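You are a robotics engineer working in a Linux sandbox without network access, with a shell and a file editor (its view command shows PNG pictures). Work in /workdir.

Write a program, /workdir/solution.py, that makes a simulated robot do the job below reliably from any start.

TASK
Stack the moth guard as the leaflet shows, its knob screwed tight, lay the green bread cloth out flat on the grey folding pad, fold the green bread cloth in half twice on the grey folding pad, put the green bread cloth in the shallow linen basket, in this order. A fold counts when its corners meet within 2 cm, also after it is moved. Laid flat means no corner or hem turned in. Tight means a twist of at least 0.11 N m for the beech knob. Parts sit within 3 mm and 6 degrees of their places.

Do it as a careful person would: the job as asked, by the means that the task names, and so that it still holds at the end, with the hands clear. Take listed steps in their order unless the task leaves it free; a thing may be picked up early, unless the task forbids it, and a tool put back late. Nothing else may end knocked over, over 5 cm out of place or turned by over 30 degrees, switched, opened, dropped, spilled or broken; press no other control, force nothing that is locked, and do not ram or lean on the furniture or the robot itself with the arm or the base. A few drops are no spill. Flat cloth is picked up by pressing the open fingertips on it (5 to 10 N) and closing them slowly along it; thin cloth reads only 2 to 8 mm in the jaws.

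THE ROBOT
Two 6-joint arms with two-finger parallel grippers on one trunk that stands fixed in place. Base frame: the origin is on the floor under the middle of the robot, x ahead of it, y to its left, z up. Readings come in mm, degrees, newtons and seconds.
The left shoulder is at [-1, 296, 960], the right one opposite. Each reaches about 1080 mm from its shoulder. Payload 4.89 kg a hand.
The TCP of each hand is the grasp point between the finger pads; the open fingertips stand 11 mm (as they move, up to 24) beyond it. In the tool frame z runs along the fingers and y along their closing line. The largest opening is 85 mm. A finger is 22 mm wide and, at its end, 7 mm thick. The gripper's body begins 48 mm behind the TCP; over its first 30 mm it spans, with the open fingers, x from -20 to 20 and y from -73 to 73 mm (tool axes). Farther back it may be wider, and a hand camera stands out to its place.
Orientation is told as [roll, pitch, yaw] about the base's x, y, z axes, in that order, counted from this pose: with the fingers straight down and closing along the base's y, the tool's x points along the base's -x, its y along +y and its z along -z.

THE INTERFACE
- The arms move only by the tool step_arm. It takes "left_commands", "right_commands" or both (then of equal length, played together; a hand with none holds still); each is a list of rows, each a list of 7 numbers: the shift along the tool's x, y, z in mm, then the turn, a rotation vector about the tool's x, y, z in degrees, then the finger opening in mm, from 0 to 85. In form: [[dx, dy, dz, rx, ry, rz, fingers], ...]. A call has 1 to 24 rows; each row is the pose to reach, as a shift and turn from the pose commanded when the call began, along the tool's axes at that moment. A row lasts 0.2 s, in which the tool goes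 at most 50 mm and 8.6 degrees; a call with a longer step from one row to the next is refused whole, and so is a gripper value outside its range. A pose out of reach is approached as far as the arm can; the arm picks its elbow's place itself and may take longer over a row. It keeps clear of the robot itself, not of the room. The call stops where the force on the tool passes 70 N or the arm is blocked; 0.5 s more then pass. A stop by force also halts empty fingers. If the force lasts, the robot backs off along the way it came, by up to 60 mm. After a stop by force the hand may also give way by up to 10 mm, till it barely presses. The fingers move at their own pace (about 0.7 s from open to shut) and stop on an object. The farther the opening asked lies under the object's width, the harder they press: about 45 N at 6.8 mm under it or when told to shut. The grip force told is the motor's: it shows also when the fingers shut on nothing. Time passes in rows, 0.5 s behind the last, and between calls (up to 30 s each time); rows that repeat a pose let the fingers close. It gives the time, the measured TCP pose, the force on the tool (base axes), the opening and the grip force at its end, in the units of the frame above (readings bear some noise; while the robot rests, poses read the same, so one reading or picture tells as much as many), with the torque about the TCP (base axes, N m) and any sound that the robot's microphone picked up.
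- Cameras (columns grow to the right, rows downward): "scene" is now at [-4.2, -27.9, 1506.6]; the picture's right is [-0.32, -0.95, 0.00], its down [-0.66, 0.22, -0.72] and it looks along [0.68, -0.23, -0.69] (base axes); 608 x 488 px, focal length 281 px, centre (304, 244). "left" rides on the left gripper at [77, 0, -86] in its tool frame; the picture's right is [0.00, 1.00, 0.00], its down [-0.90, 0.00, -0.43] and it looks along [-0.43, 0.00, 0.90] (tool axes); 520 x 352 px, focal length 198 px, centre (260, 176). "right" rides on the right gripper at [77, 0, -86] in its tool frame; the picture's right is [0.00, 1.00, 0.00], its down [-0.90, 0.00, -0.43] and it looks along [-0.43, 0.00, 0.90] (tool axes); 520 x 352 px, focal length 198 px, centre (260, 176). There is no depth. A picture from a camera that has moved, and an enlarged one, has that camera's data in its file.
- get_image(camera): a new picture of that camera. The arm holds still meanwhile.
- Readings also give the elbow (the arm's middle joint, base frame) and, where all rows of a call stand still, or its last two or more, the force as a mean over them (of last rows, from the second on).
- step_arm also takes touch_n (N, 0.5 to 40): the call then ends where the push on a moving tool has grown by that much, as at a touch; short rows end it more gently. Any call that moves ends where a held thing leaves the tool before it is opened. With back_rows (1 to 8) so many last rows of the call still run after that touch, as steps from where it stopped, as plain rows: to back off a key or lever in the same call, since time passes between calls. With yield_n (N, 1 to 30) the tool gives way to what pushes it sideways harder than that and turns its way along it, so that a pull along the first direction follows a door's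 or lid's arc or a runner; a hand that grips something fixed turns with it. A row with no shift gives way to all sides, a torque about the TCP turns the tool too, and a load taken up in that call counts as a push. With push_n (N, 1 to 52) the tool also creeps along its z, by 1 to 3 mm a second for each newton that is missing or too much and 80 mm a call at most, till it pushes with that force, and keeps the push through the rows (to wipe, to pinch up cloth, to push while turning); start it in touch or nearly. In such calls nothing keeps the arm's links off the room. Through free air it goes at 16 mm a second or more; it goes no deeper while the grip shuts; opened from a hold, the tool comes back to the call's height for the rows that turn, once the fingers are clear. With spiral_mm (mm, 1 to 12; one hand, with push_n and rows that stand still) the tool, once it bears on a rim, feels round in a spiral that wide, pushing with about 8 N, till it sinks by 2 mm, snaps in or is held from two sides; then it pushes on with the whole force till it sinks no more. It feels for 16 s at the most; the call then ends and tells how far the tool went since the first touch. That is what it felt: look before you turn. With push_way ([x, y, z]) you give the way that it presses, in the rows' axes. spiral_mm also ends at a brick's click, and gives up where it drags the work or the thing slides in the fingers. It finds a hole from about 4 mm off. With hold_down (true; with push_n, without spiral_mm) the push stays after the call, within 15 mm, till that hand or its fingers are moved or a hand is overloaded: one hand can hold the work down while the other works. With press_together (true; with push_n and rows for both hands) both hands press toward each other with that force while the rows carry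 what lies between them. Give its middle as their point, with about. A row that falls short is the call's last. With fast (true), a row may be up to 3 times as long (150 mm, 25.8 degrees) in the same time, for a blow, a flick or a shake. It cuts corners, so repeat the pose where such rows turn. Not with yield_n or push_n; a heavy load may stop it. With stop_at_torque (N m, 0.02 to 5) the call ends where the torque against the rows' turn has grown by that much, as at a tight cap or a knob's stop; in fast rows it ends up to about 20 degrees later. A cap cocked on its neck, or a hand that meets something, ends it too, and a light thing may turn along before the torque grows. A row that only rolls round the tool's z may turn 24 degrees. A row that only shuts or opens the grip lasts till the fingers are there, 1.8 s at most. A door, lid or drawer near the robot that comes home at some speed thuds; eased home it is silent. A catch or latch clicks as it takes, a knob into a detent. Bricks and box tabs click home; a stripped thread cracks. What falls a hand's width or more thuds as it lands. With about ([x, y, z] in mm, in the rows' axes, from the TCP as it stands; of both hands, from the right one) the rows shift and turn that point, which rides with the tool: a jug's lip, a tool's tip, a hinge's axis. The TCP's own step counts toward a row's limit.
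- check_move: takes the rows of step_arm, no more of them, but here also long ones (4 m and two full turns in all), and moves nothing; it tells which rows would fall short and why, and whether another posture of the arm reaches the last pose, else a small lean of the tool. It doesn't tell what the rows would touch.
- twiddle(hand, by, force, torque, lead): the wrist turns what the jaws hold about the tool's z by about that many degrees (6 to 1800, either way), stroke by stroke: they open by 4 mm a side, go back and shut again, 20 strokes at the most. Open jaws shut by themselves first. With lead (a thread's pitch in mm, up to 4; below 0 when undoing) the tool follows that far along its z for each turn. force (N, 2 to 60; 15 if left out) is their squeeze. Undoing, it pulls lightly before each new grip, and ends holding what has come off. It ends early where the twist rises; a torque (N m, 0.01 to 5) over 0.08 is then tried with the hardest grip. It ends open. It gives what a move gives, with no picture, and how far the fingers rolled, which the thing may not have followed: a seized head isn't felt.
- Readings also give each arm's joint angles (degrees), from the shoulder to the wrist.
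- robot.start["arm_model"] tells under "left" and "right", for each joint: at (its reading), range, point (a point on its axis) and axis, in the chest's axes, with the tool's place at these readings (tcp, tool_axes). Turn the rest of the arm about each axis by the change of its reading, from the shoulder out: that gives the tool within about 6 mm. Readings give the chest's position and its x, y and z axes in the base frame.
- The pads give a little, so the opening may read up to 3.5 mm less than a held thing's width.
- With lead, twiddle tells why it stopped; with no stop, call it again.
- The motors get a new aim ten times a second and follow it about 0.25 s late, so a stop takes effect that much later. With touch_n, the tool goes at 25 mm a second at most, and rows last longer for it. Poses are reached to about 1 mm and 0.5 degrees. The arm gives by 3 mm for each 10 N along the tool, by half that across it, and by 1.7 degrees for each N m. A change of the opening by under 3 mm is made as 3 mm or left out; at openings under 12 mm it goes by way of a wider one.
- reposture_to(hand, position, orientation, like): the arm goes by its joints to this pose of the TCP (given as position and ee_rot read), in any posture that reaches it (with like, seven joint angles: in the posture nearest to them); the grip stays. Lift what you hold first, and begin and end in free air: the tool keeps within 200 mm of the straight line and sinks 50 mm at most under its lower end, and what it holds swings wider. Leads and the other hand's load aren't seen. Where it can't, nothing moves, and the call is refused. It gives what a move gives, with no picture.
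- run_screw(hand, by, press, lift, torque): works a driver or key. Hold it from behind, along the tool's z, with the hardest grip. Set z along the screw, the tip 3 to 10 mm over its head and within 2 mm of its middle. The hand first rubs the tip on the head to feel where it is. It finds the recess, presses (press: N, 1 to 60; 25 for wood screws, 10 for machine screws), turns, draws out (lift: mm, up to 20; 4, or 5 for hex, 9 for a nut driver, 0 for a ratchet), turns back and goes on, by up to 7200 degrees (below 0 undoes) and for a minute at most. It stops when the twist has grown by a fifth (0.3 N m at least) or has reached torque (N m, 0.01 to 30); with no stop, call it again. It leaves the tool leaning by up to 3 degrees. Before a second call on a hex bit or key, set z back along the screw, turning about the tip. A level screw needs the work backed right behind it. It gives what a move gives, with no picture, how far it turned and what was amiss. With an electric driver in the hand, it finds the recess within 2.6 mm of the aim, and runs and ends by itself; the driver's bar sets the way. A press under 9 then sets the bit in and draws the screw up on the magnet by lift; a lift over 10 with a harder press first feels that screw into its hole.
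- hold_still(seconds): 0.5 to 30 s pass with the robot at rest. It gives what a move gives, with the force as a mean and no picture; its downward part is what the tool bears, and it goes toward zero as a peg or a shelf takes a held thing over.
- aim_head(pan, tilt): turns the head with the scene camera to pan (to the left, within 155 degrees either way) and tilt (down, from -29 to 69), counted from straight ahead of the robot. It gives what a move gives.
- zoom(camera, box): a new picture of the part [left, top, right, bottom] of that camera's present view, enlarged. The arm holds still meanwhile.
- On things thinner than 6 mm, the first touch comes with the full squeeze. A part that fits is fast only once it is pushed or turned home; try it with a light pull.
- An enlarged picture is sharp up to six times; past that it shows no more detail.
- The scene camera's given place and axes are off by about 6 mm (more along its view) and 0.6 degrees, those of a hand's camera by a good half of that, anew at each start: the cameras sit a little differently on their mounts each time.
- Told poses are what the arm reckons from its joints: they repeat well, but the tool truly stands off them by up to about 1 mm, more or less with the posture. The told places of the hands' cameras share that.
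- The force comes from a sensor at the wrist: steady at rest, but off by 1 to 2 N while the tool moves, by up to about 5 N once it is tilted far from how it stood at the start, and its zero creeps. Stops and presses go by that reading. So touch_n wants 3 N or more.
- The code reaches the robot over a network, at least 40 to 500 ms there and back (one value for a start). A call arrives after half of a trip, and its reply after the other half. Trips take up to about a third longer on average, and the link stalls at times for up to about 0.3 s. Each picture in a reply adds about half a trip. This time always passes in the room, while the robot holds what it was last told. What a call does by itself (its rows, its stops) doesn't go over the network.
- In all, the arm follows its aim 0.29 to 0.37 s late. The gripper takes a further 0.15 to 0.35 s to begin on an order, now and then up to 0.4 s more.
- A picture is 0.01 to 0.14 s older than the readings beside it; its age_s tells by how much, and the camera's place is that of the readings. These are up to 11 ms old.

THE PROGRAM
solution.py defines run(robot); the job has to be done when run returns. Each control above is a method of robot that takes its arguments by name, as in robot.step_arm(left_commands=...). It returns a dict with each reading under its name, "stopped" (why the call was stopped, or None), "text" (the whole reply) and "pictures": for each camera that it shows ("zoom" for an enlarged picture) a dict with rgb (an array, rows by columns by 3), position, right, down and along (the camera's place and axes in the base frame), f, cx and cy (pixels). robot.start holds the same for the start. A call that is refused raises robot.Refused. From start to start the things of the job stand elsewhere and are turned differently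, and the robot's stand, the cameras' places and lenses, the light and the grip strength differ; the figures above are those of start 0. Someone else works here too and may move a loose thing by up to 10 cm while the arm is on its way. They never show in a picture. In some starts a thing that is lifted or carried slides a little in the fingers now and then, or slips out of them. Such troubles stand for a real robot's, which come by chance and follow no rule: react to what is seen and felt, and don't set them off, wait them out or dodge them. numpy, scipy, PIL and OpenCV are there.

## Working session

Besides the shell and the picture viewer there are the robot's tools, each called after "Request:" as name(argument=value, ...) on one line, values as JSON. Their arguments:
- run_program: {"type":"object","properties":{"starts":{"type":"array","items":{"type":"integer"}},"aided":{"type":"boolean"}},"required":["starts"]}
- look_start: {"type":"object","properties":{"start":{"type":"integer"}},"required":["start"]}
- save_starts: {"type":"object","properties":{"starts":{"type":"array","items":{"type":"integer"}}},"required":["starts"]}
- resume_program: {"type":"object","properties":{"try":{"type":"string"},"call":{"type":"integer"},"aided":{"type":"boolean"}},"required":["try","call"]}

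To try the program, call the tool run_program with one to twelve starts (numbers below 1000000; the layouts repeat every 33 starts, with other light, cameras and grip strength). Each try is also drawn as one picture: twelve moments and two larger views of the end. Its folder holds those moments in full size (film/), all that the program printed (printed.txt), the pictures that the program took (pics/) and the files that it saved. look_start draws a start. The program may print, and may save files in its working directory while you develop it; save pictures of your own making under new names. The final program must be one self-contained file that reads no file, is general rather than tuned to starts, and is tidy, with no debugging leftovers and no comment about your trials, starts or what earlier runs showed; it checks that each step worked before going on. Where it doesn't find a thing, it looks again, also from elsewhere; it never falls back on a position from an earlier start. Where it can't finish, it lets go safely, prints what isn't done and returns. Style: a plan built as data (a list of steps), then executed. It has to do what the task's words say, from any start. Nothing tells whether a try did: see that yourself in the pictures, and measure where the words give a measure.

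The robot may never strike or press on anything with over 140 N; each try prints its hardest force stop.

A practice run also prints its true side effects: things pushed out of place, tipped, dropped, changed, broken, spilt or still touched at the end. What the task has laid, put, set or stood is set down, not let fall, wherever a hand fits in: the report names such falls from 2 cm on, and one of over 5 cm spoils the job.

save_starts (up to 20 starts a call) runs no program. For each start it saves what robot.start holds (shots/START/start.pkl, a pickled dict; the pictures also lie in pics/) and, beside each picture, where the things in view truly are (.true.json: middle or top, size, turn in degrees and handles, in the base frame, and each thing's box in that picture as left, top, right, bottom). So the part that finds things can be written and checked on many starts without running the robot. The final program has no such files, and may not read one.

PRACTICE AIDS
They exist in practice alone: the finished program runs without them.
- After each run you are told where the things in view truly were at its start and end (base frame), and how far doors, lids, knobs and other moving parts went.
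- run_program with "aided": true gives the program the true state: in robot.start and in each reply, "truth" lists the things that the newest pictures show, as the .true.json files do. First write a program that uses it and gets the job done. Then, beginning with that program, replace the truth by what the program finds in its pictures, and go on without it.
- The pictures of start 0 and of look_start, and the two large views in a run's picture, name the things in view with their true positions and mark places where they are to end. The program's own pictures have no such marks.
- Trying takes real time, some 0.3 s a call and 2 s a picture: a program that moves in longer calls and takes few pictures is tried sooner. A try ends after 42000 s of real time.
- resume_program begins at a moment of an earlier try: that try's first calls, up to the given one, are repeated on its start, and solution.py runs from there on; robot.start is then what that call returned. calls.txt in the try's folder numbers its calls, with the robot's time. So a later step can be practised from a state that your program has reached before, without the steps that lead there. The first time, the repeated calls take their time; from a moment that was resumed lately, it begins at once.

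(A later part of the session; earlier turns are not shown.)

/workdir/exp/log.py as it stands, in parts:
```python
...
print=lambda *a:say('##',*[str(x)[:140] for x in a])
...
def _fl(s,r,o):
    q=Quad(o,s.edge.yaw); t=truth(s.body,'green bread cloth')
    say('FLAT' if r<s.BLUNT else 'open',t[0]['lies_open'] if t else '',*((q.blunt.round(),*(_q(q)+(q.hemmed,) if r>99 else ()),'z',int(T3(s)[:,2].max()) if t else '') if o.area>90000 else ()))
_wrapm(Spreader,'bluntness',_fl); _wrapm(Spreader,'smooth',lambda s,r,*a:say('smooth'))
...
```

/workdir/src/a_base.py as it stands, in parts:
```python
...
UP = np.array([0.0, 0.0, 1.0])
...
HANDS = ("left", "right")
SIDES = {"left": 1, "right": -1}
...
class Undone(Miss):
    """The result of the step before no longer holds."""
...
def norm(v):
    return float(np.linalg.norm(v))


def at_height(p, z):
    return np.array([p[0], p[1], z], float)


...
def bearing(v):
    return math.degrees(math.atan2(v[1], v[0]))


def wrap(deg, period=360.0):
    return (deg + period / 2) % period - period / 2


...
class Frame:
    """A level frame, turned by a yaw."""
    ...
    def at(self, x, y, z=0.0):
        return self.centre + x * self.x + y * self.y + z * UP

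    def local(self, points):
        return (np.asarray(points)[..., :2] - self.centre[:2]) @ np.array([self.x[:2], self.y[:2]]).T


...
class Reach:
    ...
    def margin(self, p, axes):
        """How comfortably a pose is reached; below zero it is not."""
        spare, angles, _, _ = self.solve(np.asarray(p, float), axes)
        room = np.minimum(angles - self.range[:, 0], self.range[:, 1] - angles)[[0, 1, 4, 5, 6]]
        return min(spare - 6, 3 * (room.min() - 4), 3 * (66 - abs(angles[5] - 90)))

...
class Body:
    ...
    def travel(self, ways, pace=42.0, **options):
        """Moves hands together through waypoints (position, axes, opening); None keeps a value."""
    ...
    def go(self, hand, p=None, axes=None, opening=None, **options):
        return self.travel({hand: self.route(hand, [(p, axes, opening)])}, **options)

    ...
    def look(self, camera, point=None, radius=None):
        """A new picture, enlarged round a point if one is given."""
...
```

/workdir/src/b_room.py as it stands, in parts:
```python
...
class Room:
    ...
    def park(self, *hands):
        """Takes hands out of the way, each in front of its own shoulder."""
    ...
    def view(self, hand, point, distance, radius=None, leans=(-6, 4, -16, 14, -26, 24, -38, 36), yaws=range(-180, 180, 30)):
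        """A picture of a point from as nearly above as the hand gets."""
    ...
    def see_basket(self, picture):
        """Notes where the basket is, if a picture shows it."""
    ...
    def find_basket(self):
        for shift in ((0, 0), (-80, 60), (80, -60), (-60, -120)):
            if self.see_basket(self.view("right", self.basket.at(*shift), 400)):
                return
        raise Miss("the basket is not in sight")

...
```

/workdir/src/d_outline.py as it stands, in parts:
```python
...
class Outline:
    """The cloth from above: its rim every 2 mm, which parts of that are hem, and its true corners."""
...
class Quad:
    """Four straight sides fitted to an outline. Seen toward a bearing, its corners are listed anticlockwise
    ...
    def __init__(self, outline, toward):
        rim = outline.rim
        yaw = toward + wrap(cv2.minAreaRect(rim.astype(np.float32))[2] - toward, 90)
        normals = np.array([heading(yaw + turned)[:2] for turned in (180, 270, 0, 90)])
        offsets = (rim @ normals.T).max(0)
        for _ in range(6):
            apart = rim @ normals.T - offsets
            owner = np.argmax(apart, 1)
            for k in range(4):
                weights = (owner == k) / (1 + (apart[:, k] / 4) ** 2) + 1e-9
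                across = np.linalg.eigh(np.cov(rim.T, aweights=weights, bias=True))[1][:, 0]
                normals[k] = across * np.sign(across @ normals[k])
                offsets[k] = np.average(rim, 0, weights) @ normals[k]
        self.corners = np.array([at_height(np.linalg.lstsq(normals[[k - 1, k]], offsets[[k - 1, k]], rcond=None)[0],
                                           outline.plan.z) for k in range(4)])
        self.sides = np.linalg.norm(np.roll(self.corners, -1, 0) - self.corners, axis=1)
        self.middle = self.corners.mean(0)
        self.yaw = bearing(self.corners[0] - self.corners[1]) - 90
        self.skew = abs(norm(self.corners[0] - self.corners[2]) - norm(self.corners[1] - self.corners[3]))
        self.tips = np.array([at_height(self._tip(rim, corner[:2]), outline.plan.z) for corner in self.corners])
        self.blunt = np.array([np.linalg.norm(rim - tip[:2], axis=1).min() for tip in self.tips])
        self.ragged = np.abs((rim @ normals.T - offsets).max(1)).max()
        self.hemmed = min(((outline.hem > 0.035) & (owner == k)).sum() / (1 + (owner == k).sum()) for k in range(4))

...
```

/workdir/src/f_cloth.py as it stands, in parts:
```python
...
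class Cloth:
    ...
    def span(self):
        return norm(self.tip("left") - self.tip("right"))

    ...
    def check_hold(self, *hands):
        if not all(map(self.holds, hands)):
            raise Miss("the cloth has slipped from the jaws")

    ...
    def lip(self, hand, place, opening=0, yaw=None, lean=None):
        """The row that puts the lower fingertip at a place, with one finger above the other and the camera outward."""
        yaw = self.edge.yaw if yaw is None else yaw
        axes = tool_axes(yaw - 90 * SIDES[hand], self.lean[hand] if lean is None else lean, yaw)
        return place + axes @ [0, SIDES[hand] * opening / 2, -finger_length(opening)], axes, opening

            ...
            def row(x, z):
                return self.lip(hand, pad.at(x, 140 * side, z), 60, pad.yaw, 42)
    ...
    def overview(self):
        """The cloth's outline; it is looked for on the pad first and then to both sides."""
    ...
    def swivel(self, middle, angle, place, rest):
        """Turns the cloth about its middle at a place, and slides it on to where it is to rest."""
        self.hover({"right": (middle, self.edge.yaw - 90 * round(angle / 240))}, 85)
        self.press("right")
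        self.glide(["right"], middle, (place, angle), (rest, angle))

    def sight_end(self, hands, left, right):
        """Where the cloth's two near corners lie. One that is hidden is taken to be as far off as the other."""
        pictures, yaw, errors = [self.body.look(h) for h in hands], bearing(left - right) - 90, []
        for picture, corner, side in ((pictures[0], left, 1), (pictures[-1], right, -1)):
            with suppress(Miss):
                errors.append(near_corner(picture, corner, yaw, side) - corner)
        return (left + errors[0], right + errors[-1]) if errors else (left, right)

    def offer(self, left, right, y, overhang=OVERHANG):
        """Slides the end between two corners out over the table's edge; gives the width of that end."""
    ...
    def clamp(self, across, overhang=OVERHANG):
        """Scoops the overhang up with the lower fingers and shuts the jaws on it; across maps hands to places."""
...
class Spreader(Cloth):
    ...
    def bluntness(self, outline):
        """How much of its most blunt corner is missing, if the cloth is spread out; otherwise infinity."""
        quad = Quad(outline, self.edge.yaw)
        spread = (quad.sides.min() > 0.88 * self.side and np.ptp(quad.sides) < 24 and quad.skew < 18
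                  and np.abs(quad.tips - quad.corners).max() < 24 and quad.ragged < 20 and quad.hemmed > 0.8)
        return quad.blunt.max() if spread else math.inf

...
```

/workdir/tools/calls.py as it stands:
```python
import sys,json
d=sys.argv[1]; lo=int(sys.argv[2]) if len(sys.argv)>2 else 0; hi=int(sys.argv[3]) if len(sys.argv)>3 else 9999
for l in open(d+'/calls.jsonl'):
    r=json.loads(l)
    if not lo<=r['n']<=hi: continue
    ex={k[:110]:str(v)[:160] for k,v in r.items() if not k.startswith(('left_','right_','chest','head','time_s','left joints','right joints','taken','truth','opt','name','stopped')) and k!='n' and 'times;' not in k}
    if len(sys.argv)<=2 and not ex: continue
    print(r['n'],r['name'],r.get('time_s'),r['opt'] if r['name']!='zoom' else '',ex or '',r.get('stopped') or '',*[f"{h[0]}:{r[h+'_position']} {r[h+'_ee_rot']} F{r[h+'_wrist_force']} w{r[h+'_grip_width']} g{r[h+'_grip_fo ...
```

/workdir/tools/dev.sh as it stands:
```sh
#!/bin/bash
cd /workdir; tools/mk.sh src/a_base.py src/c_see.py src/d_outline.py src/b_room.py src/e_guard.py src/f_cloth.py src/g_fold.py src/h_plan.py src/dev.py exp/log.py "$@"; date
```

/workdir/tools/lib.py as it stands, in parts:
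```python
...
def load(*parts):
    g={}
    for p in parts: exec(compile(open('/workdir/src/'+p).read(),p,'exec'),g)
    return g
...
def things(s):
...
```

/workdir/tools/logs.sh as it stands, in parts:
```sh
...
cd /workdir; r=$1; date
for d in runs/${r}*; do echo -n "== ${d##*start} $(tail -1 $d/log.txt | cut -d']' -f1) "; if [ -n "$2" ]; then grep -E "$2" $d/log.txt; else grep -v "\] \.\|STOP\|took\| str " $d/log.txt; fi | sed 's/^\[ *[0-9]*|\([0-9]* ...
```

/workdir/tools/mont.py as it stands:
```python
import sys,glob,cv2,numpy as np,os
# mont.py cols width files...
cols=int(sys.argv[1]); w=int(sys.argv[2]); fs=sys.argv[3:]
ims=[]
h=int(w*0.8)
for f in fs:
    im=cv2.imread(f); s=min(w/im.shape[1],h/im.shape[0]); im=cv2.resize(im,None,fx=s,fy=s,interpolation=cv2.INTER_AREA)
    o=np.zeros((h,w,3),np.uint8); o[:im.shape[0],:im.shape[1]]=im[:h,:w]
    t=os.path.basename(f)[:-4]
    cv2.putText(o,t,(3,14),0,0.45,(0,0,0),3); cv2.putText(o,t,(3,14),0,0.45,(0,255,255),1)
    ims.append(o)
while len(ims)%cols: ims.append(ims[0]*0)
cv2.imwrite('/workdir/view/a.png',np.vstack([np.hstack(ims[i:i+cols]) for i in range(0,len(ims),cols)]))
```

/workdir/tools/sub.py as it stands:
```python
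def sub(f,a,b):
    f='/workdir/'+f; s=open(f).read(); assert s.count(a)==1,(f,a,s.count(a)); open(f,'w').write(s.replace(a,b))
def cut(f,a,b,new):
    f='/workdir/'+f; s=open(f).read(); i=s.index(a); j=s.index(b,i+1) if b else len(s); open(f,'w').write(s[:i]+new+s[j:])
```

```bash
cd /workdir && cat > src/g_fold.py <<'E'


class Folder(Spreader):
    """Folds the cloth and puts it away. Its near end is slid over the table's edge, so that the jaws get all layers."""

    TOLERANCE = {2: 20, 4: 30}
    SPINE = 26.0

    def __init__(self, room):
        super().__init__(room)
        self.sizes = {}

    def withdraw(self):
        """Opens both hands and draws their lower fingers out from under the hem."""
        ways, back = {}, -self.edge.x
        for hand, side in SIDES.items():
            p, axes = self.body.aim[hand]
            p = p + 13 * side * axes[:, 1]
            ways[hand] = [(p + shift, None, 30) for shift in (0, 0, 0, 40 * back + 6 * UP, 65 * back + 50 * UP)]
        self.body.travel(ways, pace=14)

    def double(self, quad, y, layers, lead):
        """Hangs the cloth by its near end, draws its lower half onto the pad and lays the upper half back on that.
        The hands end ahead of the lower hem by a lead (x, y), since the held hem falls back when it is let go."""
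        body, edge, length = self.body, self.edge, quad.sides[1::2].mean() - 3
        width = self.offer(*quad.corners[:2], y)
        half = width / 2 - self.INSET

        def move(frame, way, wider=0.0, **options):
            body.travel({h: [self.lip(h, frame.at(x, side * (half + wider), z), 0, frame.yaw) for x, z in way]
                         for h, side in SIDES.items()}, **options)
            self.check_hold(*HANDS)
        self.clamp({h: y + side * half for h, side in SIDES.items()})
        track = Frame(edge.at(0, y), edge.yaw)
        move(track, [(10, 50)])
        move(track, [(10, 50)], 9, touch_n=3, pace=0.6)
        half = max(half, self.span() / 2 - 1)
        move(track, [(46, length - 40), (36, length + 10), (-39, length + 10), (-39, length - 100)], pace=30)
        hem = 275 - 0.655 * length
        move(track, [(56, length - 105), (190, 0.62 * length), (275, 0.48 * length), (245, 0.38 * length),
                     (hem + 110, 0.3 * length), (hem + 72, 0.2 * length)], pace=22)
        left, right = (track.at(hem + 10, side * width / 2, layers) for side in SIDES.values())
        for way in ([(11, 58)], [(3, 34), (0, 9 + 2 * layers), (-3, 9 + 2 * layers)]):
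            left, right = self.sight_end(HANDS, left, right)
            end = Frame(at_height((left + right) / 2, self.room.z), bearing(left - right) - 90)
            move(Frame(end.at(*lead), end.yaw), way, pace=14)
        self.withdraw()
        self.room.park("left")

    def misfit(self, quad, layers):
        """About how far the corners of the folded cloth are apart, from how much larger it is than it should be."""
        width, depth = self.sizes[layers]
        if layers == 2 and quad.sides[0] < quad.sides[1]:
            width, depth = depth, width
        excess = np.abs(quad.sides - [width, depth, width, depth])
        halved = np.array([width, depth]) < 0.75 * self.side
        return max(norm(excess.reshape(2, 2).max(0) * (1 + halved)), quad.blunt.max(), quad.ragged)

    def inspect(self, layers, outline=None):
        quad = Quad(outline or self.overview(), self.edge.yaw)
        if self.misfit(quad, layers) > self.TOLERANCE[layers]:
            raise Undone("the corners of the cloth do not meet")
        return quad

    def fold_once(self):
        outline = self.overview()
        if self.bluntness(outline) > self.BLUNT + 1.5:
            raise Undone("the cloth does not lie flat")
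        quad = Quad(outline, self.edge.yaw)
        self.sizes[2] = quad.sides[2] + 2, quad.sides[1::2].mean() / 2 - 1
        self.double(quad, -15, 1, (self.OVERHANG + 6, -5))
        self.inspect(2)

    def fold_again(self):
        edge, quad = self.edge, self.inspect(2)
        if quad.sides[0] > quad.sides[1]:
            place = edge.at(quad.sides[0] / 2 + 18, 40)
            self.swivel(quad.middle, edge.yaw + 95 - quad.yaw, place, place)
            quad = self.inspect(2)
        self.sizes[4] = quad.sides[::2].mean() + 2, quad.sides[1::2].mean() / 2 - 2
        self.double(quad, 72, 2, (self.OVERHANG + 9, 5))
        self.inspect(4)

    def dangle(self, frame, x, z):
        """The least leaning row in which the right hand holds the folded cloth at a place."""
        rows = [self.lip("right", frame.at(x, 0, z), 0, frame.yaw, lean) for lean in range(15, 66, 5)]
        return max(rows, key=lambda row: min(8, self.body.reach["right"].margin(*row[:2])))

    def way_in(self, inner, near, length):
        return [(inner + 30, length + 70), (inner + 30, length + 15), (inner - 55, length + 5), (-10, 0.72 * length),
                (near + 15, 50), (near, 13)]

    def stow(self):
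        """Carries the folded cloth by its last crease and draws it over the basket's far rim onto its floor."""
        room, body, edge = self.room, self.body, self.edge
        room.find_basket()
        quad = self.inspect(4)
        if edge.local(quad.middle)[1] < -room.pad.half:
            raise Undone("the cloth has left the pad")
        if quad.hems[0] > quad.hems[2]:
            self.swivel(quad.middle, edge.yaw + 185 - quad.yaw, edge.at(160, 20), edge.at(130, 0))
            quad = self.inspect(4)
        self.offer(*quad.corners[:2], 0, self.SPINE)
        self.clamp({"right": 0}, self.SPINE)
        length = quad.sides[1] - self.SPINE + self.GAP
        way = [self.lip("right", edge.at(10, 0, 60), lean=38), self.dangle(edge, 65, length), self.dangle(edge, 85, length + 90)]
        body.travel({"right": way + [self.dangle(room.basket, -30, length + 90)]}, pace=24)
        room.see_basket(body.look("right"))
        floor, inner = Frame(at_height(room.basket.centre, room.z + 5), room.basket.yaw), room.basket.half - 8
        near = self.SPINE - self.GAP - min(inner - 20, quad.sides[1] / 2 + 12)
        body.travel({"right": [self.dangle(floor, x, z) for x, z in self.way_in(inner, near, length)]}, pace=20)
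        self.check_hold("right")
        p, axes = body.aim["right"]
        body.travel({"right": [(p - t * (70 * axes[:, 2] + 10 * floor.x), None, 18) for t in (0, 0, 0, 1)]}, pace=12)
        picture = room.view("right", floor.centre, 400, 190)
        room.see_basket(picture)
        quad = self.inspect(4, Outline(picture, floor.at(0, 0, 4)))
        if np.abs(room.basket.local(quad.corners)).max() > room.basket.half:
            raise Undone("the cloth lies over the basket's rim")
        room.park(*HANDS)
E
python3 - <<'E'
import sys; sys.path.insert(0,'tools')
from sub import *
sub('src/d_outline.py','''        self.hemmed = min(((outline.hem > 0.035) & (owner == k)).sum() / (1 + (owner == k).sum()) for k in range(4))''',
'''        self.hems = [((outline.hem > 0.035) & (owner == k)).sum() / (1 + (owner == k).sum()) for k in range(4)]''')
sub('src/f_cloth.py','quad.hemmed > 0.8','min(quad.hems) > 0.8')
sub('exp/log.py','q.hemmed','min(q.hems)')
E
cat src/c_see.py | sed -n 1,57p;  sed -n 92,190p src/c_see.py; for d in runs/032*; do echo -n "== ${d##*start} "; awk '/GUARD done/{print; exit} {print}' $d/log.txt | grep -v "\] \." | sed 's/^\[ *[0-9]*|\([0-9]*\)|[0-9]*s\]/\1/; s/Could not [^:]*://; s/the //g; s/  */ /g; s/STOP step_arm stopped in//' | cut -c1-48 | head -16 | paste -sd'|'; done
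```

```text
# ---------------------------------------------------------------- seeing

PAD_EDGE_BIAS = np.array([-0.3, 0.0, -1.4])


def log_colours(rgb, blur=0.7):
    """Brightness, green over red and green over blue, all as logarithms."""
    logs = np.log(cv2.GaussianBlur(rgb.astype(np.float32), (0, 0), blur) + 6)
    return logs.mean(-1), logs[..., 1] - logs[..., 0], logs[..., 1] - logs[..., 2]


def disc(radius):
    return cv2.getStructuringElement(cv2.MORPH_ELLIPSE, (2 * int(radius) + 1,) * 2)


def opened(mask, radius):
    return cv2.morphologyEx(mask.astype(np.uint8), cv2.MORPH_OPEN, disc(radius)) > 0


def closed(mask, radius):
    return cv2.morphologyEx(mask.astype(np.uint8), cv2.MORPH_CLOSE, disc(radius)) > 0


def largest(mask):
    labels, count = ndimage.label(mask)
    return labels == 1 + np.argmax(np.bincount(labels.ravel())[1:]) if count else mask


def sample(image, pixels):
    return ndimage.map_coordinates(image, [pixels[..., 1], pixels[..., 0]], order=1, mode="nearest")


def left_of(v):
    return np.stack([-v[..., 1], v[..., 0]], -1)


def blurred(image, sigma):
    return cv2.GaussianBlur(np.asarray(image, np.float32), (0, 0), sigma)


def slopes(image, sigma):
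    """The steps of an image along its columns and rows, scaled so that an edge gives its height."""
    down, across = np.gradient(blurred(image, sigma))
    return 2.5 * sigma * across, 2.5 * sigma * down


def tint(rgb, name):
    """How strongly each pixel has a colour."""
    light, over_red, over_blue = log_colours(rgb)
    return {"red": -over_red + 0.6 * np.minimum(over_blue, 0), "purple": -over_blue - 0.4 * np.maximum(over_red, 0),
            "yellow": over_blue - over_red / 2, "brown": over_blue / 2 - over_red, "dark": -light,
            "green": np.minimum(over_red + 0.45 * over_blue, 2 * over_blue + 0.45 * over_red + 0.1),
            "slate": -np.log(blurred(rgb.max(-1), 0.7) + 6)}[name]




class Square(Frame):
    """A square on the table that has more of a colour than what is round it."""

    def __init__(self, picture, near, within, sides, colour):
        plan = Plan(picture, near, within + 0.72 * sides[1], 3.0)
        image, size = tint(plan.rgb, colour), len(plan.rgb)
        inside = ndimage.binary_erosion(plan.seen, iterations=3).astype(np.float32)
        allowed = np.linalg.norm(plan.xy - near[:2], axis=-1) < within
        self.score = -1.0
        for yaw in np.arange(-45, 45, 1.0):
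            spin = cv2.getRotationMatrix2D(((size - 1) / 2,) * 2, yaw, 1)
            dx, dy = slopes(cv2.warpAffine(image, spin, (size, size), borderMode=cv2.BORDER_REPLICATE), 1.0)
            weight = cv2.warpAffine(inside, spin, (size, size)) / (np.hypot(dx, dy) + 0.15)
            for half in range(int(sides[0] / 6), int(sides[1] / 6) + 1):
                ends, flanks = cv2.blur(dx * weight, (1, 2 * half + 1)), cv2.blur(dy * weight, (2 * half + 1, 1))
                score = (np.roll(ends, half, 1) - np.roll(ends, -half, 1)
                         + np.roll(flanks, half, 0) - np.roll(flanks, -half, 0)) * allowed / 4
                row, column = np.unravel_index(np.argmax(score), score.shape)
                if score[row, column] > self.score:
                    self.score, self.yaw, self.half = float(score[row, column]), yaw, 3.0 * half
                    self.centre = plan.point(*(cv2.invertAffineTransform(spin) @ [column, row, 1])[::-1])
        super().__init__(self.centre, self.yaw)


def round_things(picture, near, within, cell, radii, colour):
    """Circles on a level plane as (score, centre, radius), the plainest first; any edge counts without a colour."""
    plan = Plan(picture, near, within + radii[1] + 4 * cell, cell)
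    inside = ndimage.binary_erosion(plan.seen, iterations=2)
    if colour:
        dx, dy = slopes(tint(plan.rgb, colour), 1.3)
        field, order = -(dx + 1j * dy) / (np.hypot(dx, dy) + 0.1), 1
    else:
        steps = [dx + 1j * dy for dx, dy in (slopes(channel, 1.1) for channel in log_colours(plan.rgb))]
        field, order = sum(s * s for s in steps) / (sum(np.abs(s) ** 2 for s in steps) + 0.07 ** 2), 2
    field = field * inside
    sizes, scores = np.arange(radii[0], radii[1] + 0.01, 0.7 * cell), []
    for radius in sizes / cell:
        span = np.arange(-int(radius) - 2, int(radius) + 3)
        offset = span + 1j * span[:, None]
        rim = np.maximum(0, 1 - np.abs(np.abs(offset) - radius))
        kernel = rim / rim.sum() * np.exp(1j * order * np.angle(offset))
        scores.append(sum(cv2.filter2D(part(field).astype(np.float32), -1, part(kernel).astype(np.float32))
                          for part in (np.real, np.imag)))
    best, which = np.max(scores, 0), np.argmax(scores, 0)
    peaks = (best == ndimage.maximum_filter(best, int(2.4 * radii[0] / cell) | 1)) & (best > 0.2)
    found = []
    for row, column in np.argwhere(peaks & (np.linalg.norm(plan.xy - near[:2], axis=-1) < within)):
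        fine = [(a - c) / (2 * (a - 2 * b + c) - 1e-9)
                for a, b, c in (best[row - 1:row + 2, column], best[row, column - 1:column + 2])]
        found.append((float(best[row, column]), plan.point(row + fine[0], column + fine[1]), sizes[which[row, column]]))
    return sorted(found, key=lambda circle: -circle[0])


def camera_offset(views):
    """How far a hand's camera sits off its told place, in tool axes, from the edges of the dark finger pads."""
    edges = []
    for picture, (p, axes), width in views:
        light, tip = log_colours(picture.rgb)[0], finger_length(width)
        marks = []
        for side in (1, -1):
            y = side * width / 2
            marks += [((x, y, tip), (0, -side, 0)) for x in np.linspace(-10, 10, 12)]
            marks += [((-11, y, tip - back), (0, -side, 0)) for back in np.linspace(2, 22, 12)]
            marks += [((11, y + side * out, tip), (0, 0, 1.3)) for out in np.linspace(0.5, 5, 10)]
        points, outward = np.array(marks).transpose(1, 0, 2)
        edges.append((picture, light, axes, p + points @ axes.T, outward @ axes.T))
    best = np.zeros(3)
    for span, count in ((14.0, 29), (1.5, 16)):
        steps = np.linspace(-span, span, count)
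        offsets = best + np.stack(np.meshgrid(steps, steps, steps), -1).reshape(-1, 3)
        score = 0
        for picture, light, axes, points, outward in edges:
            moved = points - (offsets @ axes.T)[:, None]
            outside, inside = (np.exp(sample(light, picture.pixel(moved + s * outward))) for s in (0.5, -0.5))
            score = score + np.tanh((outside - inside) / 70).reshape(len(offsets), 2, -1).mean(2)
        best = offsets[np.argmax(score.min(1) + score.mean(1))]
    return best + PAD_EDGE_BIAS


def upright_rod(pictures, near, heights, radius):
    """Where a thin upright rod stands, from its two edges in pictures from different sides; and how plain it is."""
    steps = np.arange(-14, 14, 0.2)
    places = np.stack(np.meshgrid(steps, steps), -1) + near[:2]
    across, scores = np.arange(-26, 26, 0.1), []
    for picture in pictures:
        sight = near[:2] - picture.position[:2]
        side = np.r_[left_of(unit(sight)), 0]
        pixels = picture.pixel(at_height(near, 0) + across[:, None] * side + np.linspace(*heights, 40)[:, None, None] * UP)
        step = np.linalg.norm([slopes(sample(c, pixels), 2.5)[0] for c in log_colours(picture.rgb)], axis=0)
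        edge = (step / (step + 0.2)).mean(0)
        reach = places - picture.position[:2]
        scale = norm(sight) / (reach @ unit(sight))
        edges = [np.interp((reach @ side[:2] + s * radius) * scale, across, edge) for s in (1, -1)]
        beyond = [np.interp((reach @ side[:2] + s * (radius + 1.3)) * scale, across, edge) for s in (1, -1)]
        scores.append(0.6 * np.min(edges, 0) + 0.4 * np.mean(edges, 0) - 0.6 * np.max(beyond, 0))
    best = np.unravel_index(np.argmax(np.sum(scores, 0)), places.shape[:2])
    return at_height(places[best], near[2]), min(score[best] for score in scores)
== 330 60 look ring [-0.2,0.3] tilt 14 -6.41|103 look ring [-1.1,0.7] tilt 15 -81.55|130 look sule [-0.1,-0.8] tilt 0 173.44|165 ## rod is not where it was.|193  row 9 (left hand): force on tool passed its|193 ## stopped in row 9 (left hand): force on to|200 look knob [-0.2,-3.1] tilt 0 None|201  row 10 (left hand): force on tool passed it|201 ## stopped in row 10 (left hand): force on t|209  row 10 (left hand): force on tool passed it|209 ## stopped in row 10 (left hand): force on t|211 LEFT ['screw kn']|225 open 0.22|238 took 282 l1/32 r3/64|242  row 6 (left hand): held thing left tool; co|242 ## stopped in row 6 (left hand): held thing 
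== 332 59 look ring [1.6,0.4] tilt 0 66.20|102 look ring [0.2,0.1] tilt 14 -78.88|211 GUARD done
== 334 60 look ring [1.3,-0.1] tilt 0 37.59|155 look ring [-0,0.4] tilt 13 -91.00|180  row 10 (left hand): force on tool passed it|180 ## stopped in row 10 (left hand): force on t|186  row 19 (left hand): force on tool passed it|186 ## stopped in row 19 (left hand): force on t|192  row 19 (left hand): force on tool passed it|192 ## stopped in row 19 (left hand): force on t|194 LEFT ['screw kn']|207 open 0.21|220 took 180 l0/20 r2/123|232 took 368 l0/20 r2/35|235 str 476 l0/22 r2/35|248 str 314 l0/22 r3/44|273 open 0.98 [352,370,355,362] sk6 bl14 rg10 0.|284 str 325 l0/18 r3/14
== 335 61 look ring [-0.6,0.2] tilt 14 -47.17|66  row 8 (left hand): held thing left tool; com|66 ## stopped in row 8 (left hand): held thing l|72 look ring [-0.1,-0.5] tilt 17 -22.07|75 ## a finger came down on cedar ring.|81 look ring [0.4,-0.7] tilt 17 -21.66|84 ## a finger came down on cedar ring.|86 LEFT ['stack part 3']|99 open 0.23|118 took 141 l2/44 r3/115|130 took 409 l2/42 r0/36|133 str 495 l2/40 r0/35|147 str 285 l2/41 r3/17|172 FLAT 0.98 [349,369,362,359] sk12 bl9 rg7 0.9|176 FLAT 0.98 [348,367,362,360] sk10 bl10 rg8 0.|199 FOLD 2 est 7 [367,179,370,180] sk0 bl4 rg4
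== 343 60 look ring [-0.4,-1.3] tilt 16 4.95|86 look sule [0.4,-0.6] tilt 0 -156.22|90 ## lavender capsule is not in jaws.|122 look ring [-0,-0.7] tilt 0 -37.32|148 look sule [-0,-1.6] tilt 0 -153.97|238 GUARD done
== 346 61 look ring [-0.5,-0.1] tilt 14 32.13|121 look sule [0.1,-1.4] tilt 0 -178.01|211 GUARD done
== 354 60 look ring [0.5,-0.1] tilt 0 -46.46|104 look ring [-0.6,-0.1] tilt 0 58.19|131 look sule [-1.7,0.1] tilt 21 -174.67|222 GUARD done
== 358 60 look ring [0.3,0.1] tilt 18 -58.39|103 look ring [1.4,0.9] tilt 0 50.85|214 GUARD done
```

```bash
cd /workdir && python3 - <<'E'
import sys; sys.path.insert(0,'tools')
from lib import *
g=load('a_base.py'); globals().update(g)
for s in range(33):
    T=things(s); b=T['moth guard board'][0]; f=T['moth guard foot'][0]; F=Frame(np.array(b['centre']),wrap(b['yaw'],90)); k=T.get('beech knob',[None])[0]
    r=lambda p:tuple(F.local(p['centre']).round().astype(int).tolist())
    near=min(norm(np.array(k['centre'])[:2]-x['centre'][:2]) for n in('cedar ring','lavender capsule') for x in T[n]) if k else 0
    print(s,'f',r(f),'k',(r(k),int(k['tilt']),int(norm(np.array(k['centre'])[:2]-f['centre'][:2]))) if k else '',[(n[0],r(x),int(x['tilt'])) for n in('cedar ring','lavender capsule') for x in T[n] if x['tilt']>2],sep='',end=' | ')
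print(b)
E
python3 tools/mont.py 4 400 runs/032_start335/p0{58,59,61,72,81}_l*.png runs/032_start330/p130_l*.png runs/032_start332/p059_l*.png runs/032_start343/p{086,148}_l*.png 2>/dev/null || ls runs/032_start335/p0[567]*png
```

```text
0f(0, -65)k((74, -63), 0, 74)[('c', (-120, 124), 15), ('c', (-163, 25), 14)] | 1f(0, -66)k((77, -82), 0, 78)[('c', (-150, -101), 20)] | 2f(0, -71)k((109, -75), 0, 109)[('c', (-122, 132), 14)] | 3f(0, -67)k((-86, -6), 0, 106)[('c', (-126, 124), 17), ('c', (-152, 17), 16), ('c', (-149, -119), 18)] | 4f(-1, -66)k((136, -71), 0, 136)[('c', (-108, 129), 13)] | 5f(0, -64)k((113, -69), 0, 113)[('c', (-152, 124), 14), ('c', (-156, 23), 18), ('c', (-86, -119), 16)] | 6f(0, -67)k((74, -69), 0, 74)[] | 7f(0, -69)k((140, -95), 0, 143)[('c', (-148, 130), 16)] | 8f(-35, -75)k((83, -76), 0, 118)[('c', (-161, -17), 14)] | runs/032_start335/p050_lz.png
runs/032_start335/p052_lz.png
runs/032_start335/p053_lz.png
runs/032_start335/p059_lz.png
runs/032_start335/p061_lz.png
runs/032_start335/p070_lz.png
runs/032_start335/p072_lz.png
runs/032_start335/p079_lz.pngTraceback (most recent call last):
  File "<stdin>", line 5, in <module>
KeyError: 'moth guard board'
```

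```bash
cd /workdir && python3 - <<'E'
import sys; sys.path.insert(0,'tools')
from lib import *
g=load('a_base.py'); globals().update(g)
for s in range(9,33):
    T=things(s)
    if 'moth guard board' not in T or 'moth guard foot' not in T: print(s,'?',end='|'); continue
    b=T['moth guard board'][0]; f=T['moth guard foot'][0]; F=Frame(np.array(b['centre']),wrap(b['yaw'],90)); k=T.get('beech knob',[None])[0]
    r=lambda p:'%d,%d'%tuple(F.local(p['centre']).round())
    print(s,'k%s t%d d%d'%(r(k),int(k['tilt']),int(norm(np.array(k['centre'])[:2]-f['centre'][:2]))) if k else '',*['%s%s t%d'%(n[0],r(x),int(x['tilt'])) for n in('cedar ring','lavender capsule') for x in T.get(n,[]) if x['tilt']>2],end='|')
print(b)
E
python3 tools/mont.py 4 400 runs/032_start335/p0{59,61,72}_lz.png runs/032_start330/p130_lz.png runs/032_start332/p059_lz.png runs/032_start343/p086_lz.png runs/017_start11/p024_lz.png runs/017_start11/p028_lz.png; python3 tools/calls.py runs/032_start335 62 66 l | cut -c1-250;  python3 tools/calls.py runs/032_start335 74 75 l | sed 's/stopped in.*got/STOP/' | cut -c1-250; python3 tools/calls.py runs/032_start343 88 90 l | cut -c1-250
```

```text
9 ?|10 k143,-74 t0 d88 c-160,130 t14 c-156,11 t19|11 k162,-91 t72 d164 c-140,122 t17 c-151,19 t18|12 k127,-92 t0 d87 c-163,-75 t15|13 k108,-75 t0 d108 c-154,4 t16|14 k128,-100 t0 d130|15 ?|16 k-77,-108 t0 d86 c-162,-112 t14|17 k112,-70 t0 d93|18 k126,-91 t0 d128 c-156,114 t15 c-151,-26 t18 c-158,-105 t14|19 ?|20 k112,-72 t0 d100 c-137,133 t11|21 k-193,-39 t0 d239|22 k109,-71 t0 d76 c-155,104 t16 c-100,-120 t16|23 k84,-88 t0 d87|24 k81,-82 t0 d104 l154,-31 t21|25 k64,-83 t0 d65 c41,123 t18|26 k112,-74 t0 d111 c-152,-92 t20|27 k133,-101 t0 d136 c-156,-121 t16|28 k111,-63 t0 d94 c-126,121 t18|29 k89,-105 t0 d95|30 k71,-81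 t0 d71 c-153,118 t17 c-153,-110 t17|31 ?|32 ?|{'name': 'moth guard board', 'centre': [770.0, 47.0, 748.0], 'size': [239.0, 294.0, 8.0], 'yaw': -86.0, 'tilt': 0, 'foot_top_z': [743.0, 752.0], 'box': [393, 175, 520, 278]}
62 step_arm 121.7 {}   l:[607.7,325.9,826.8] [-0.1,-0.1,120.8] F[0.2,0.5,0.2] w85.2 g0.0
63 step_arm 123.5 {}   l:[607.7,325.9,801.2] [-0.2,0.0,120.8] F[0.2,0.7,0.7] w68.4 g0.0
64 step_arm 125.5 {'touch_n': 4}   l:[607.6,325.8,777.3] [-0.1,0.0,120.8] F[0.2,0.7,0.2] w68.4 g0.1
65 step_arm 127.9 {}   l:[607.5,325.7,777.4] [-0.1,0.0,120.8] F[0.1,0.4,0.4] w53.7 g29.9
66 step_arm 130.6 {} {'heard': 'thud'} stopped in row 8 (left hand): the held thing left the tool; the commanded pose is now the measured one l:[718.8,294.8,972.9] [-0.1,0.0,120.8] F[0.2,0.7,0.0] w0.0 g22.0
74 step_arm 152.4 {}   l:[614.5,222.4,804.1] [0.0,14.9,-34.0] F[0.2,0.1,0.4] w68.4 g0.1
75 step_arm 154.3 {'touch_n': 4}  STOP l:[614.5,222.6,788.1] [0.2,14.9,-33.9] F[0.3,0.0,1.2] w68.4 g0.1
88 step_arm 169.9 {}   l:[888.7,24.1,804.7] [-0.1,15.0,-156.5] F[-1.0,-0.2,0.2] w60.5 g0.1
89 step_arm 172.0 {'touch_n': 4}   l:[888.6,24.2,774.1] [-0.1,15.0,-156.5] F[-0.9,-0.7,-0.2] w60.5 g0.1
90 step_arm 174.1 {}   l:[888.6,24.2,774.0] [-0.1,15.0,-156.5] F[-0.9,-0.7,-0.2] w0.0 g19.8
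```

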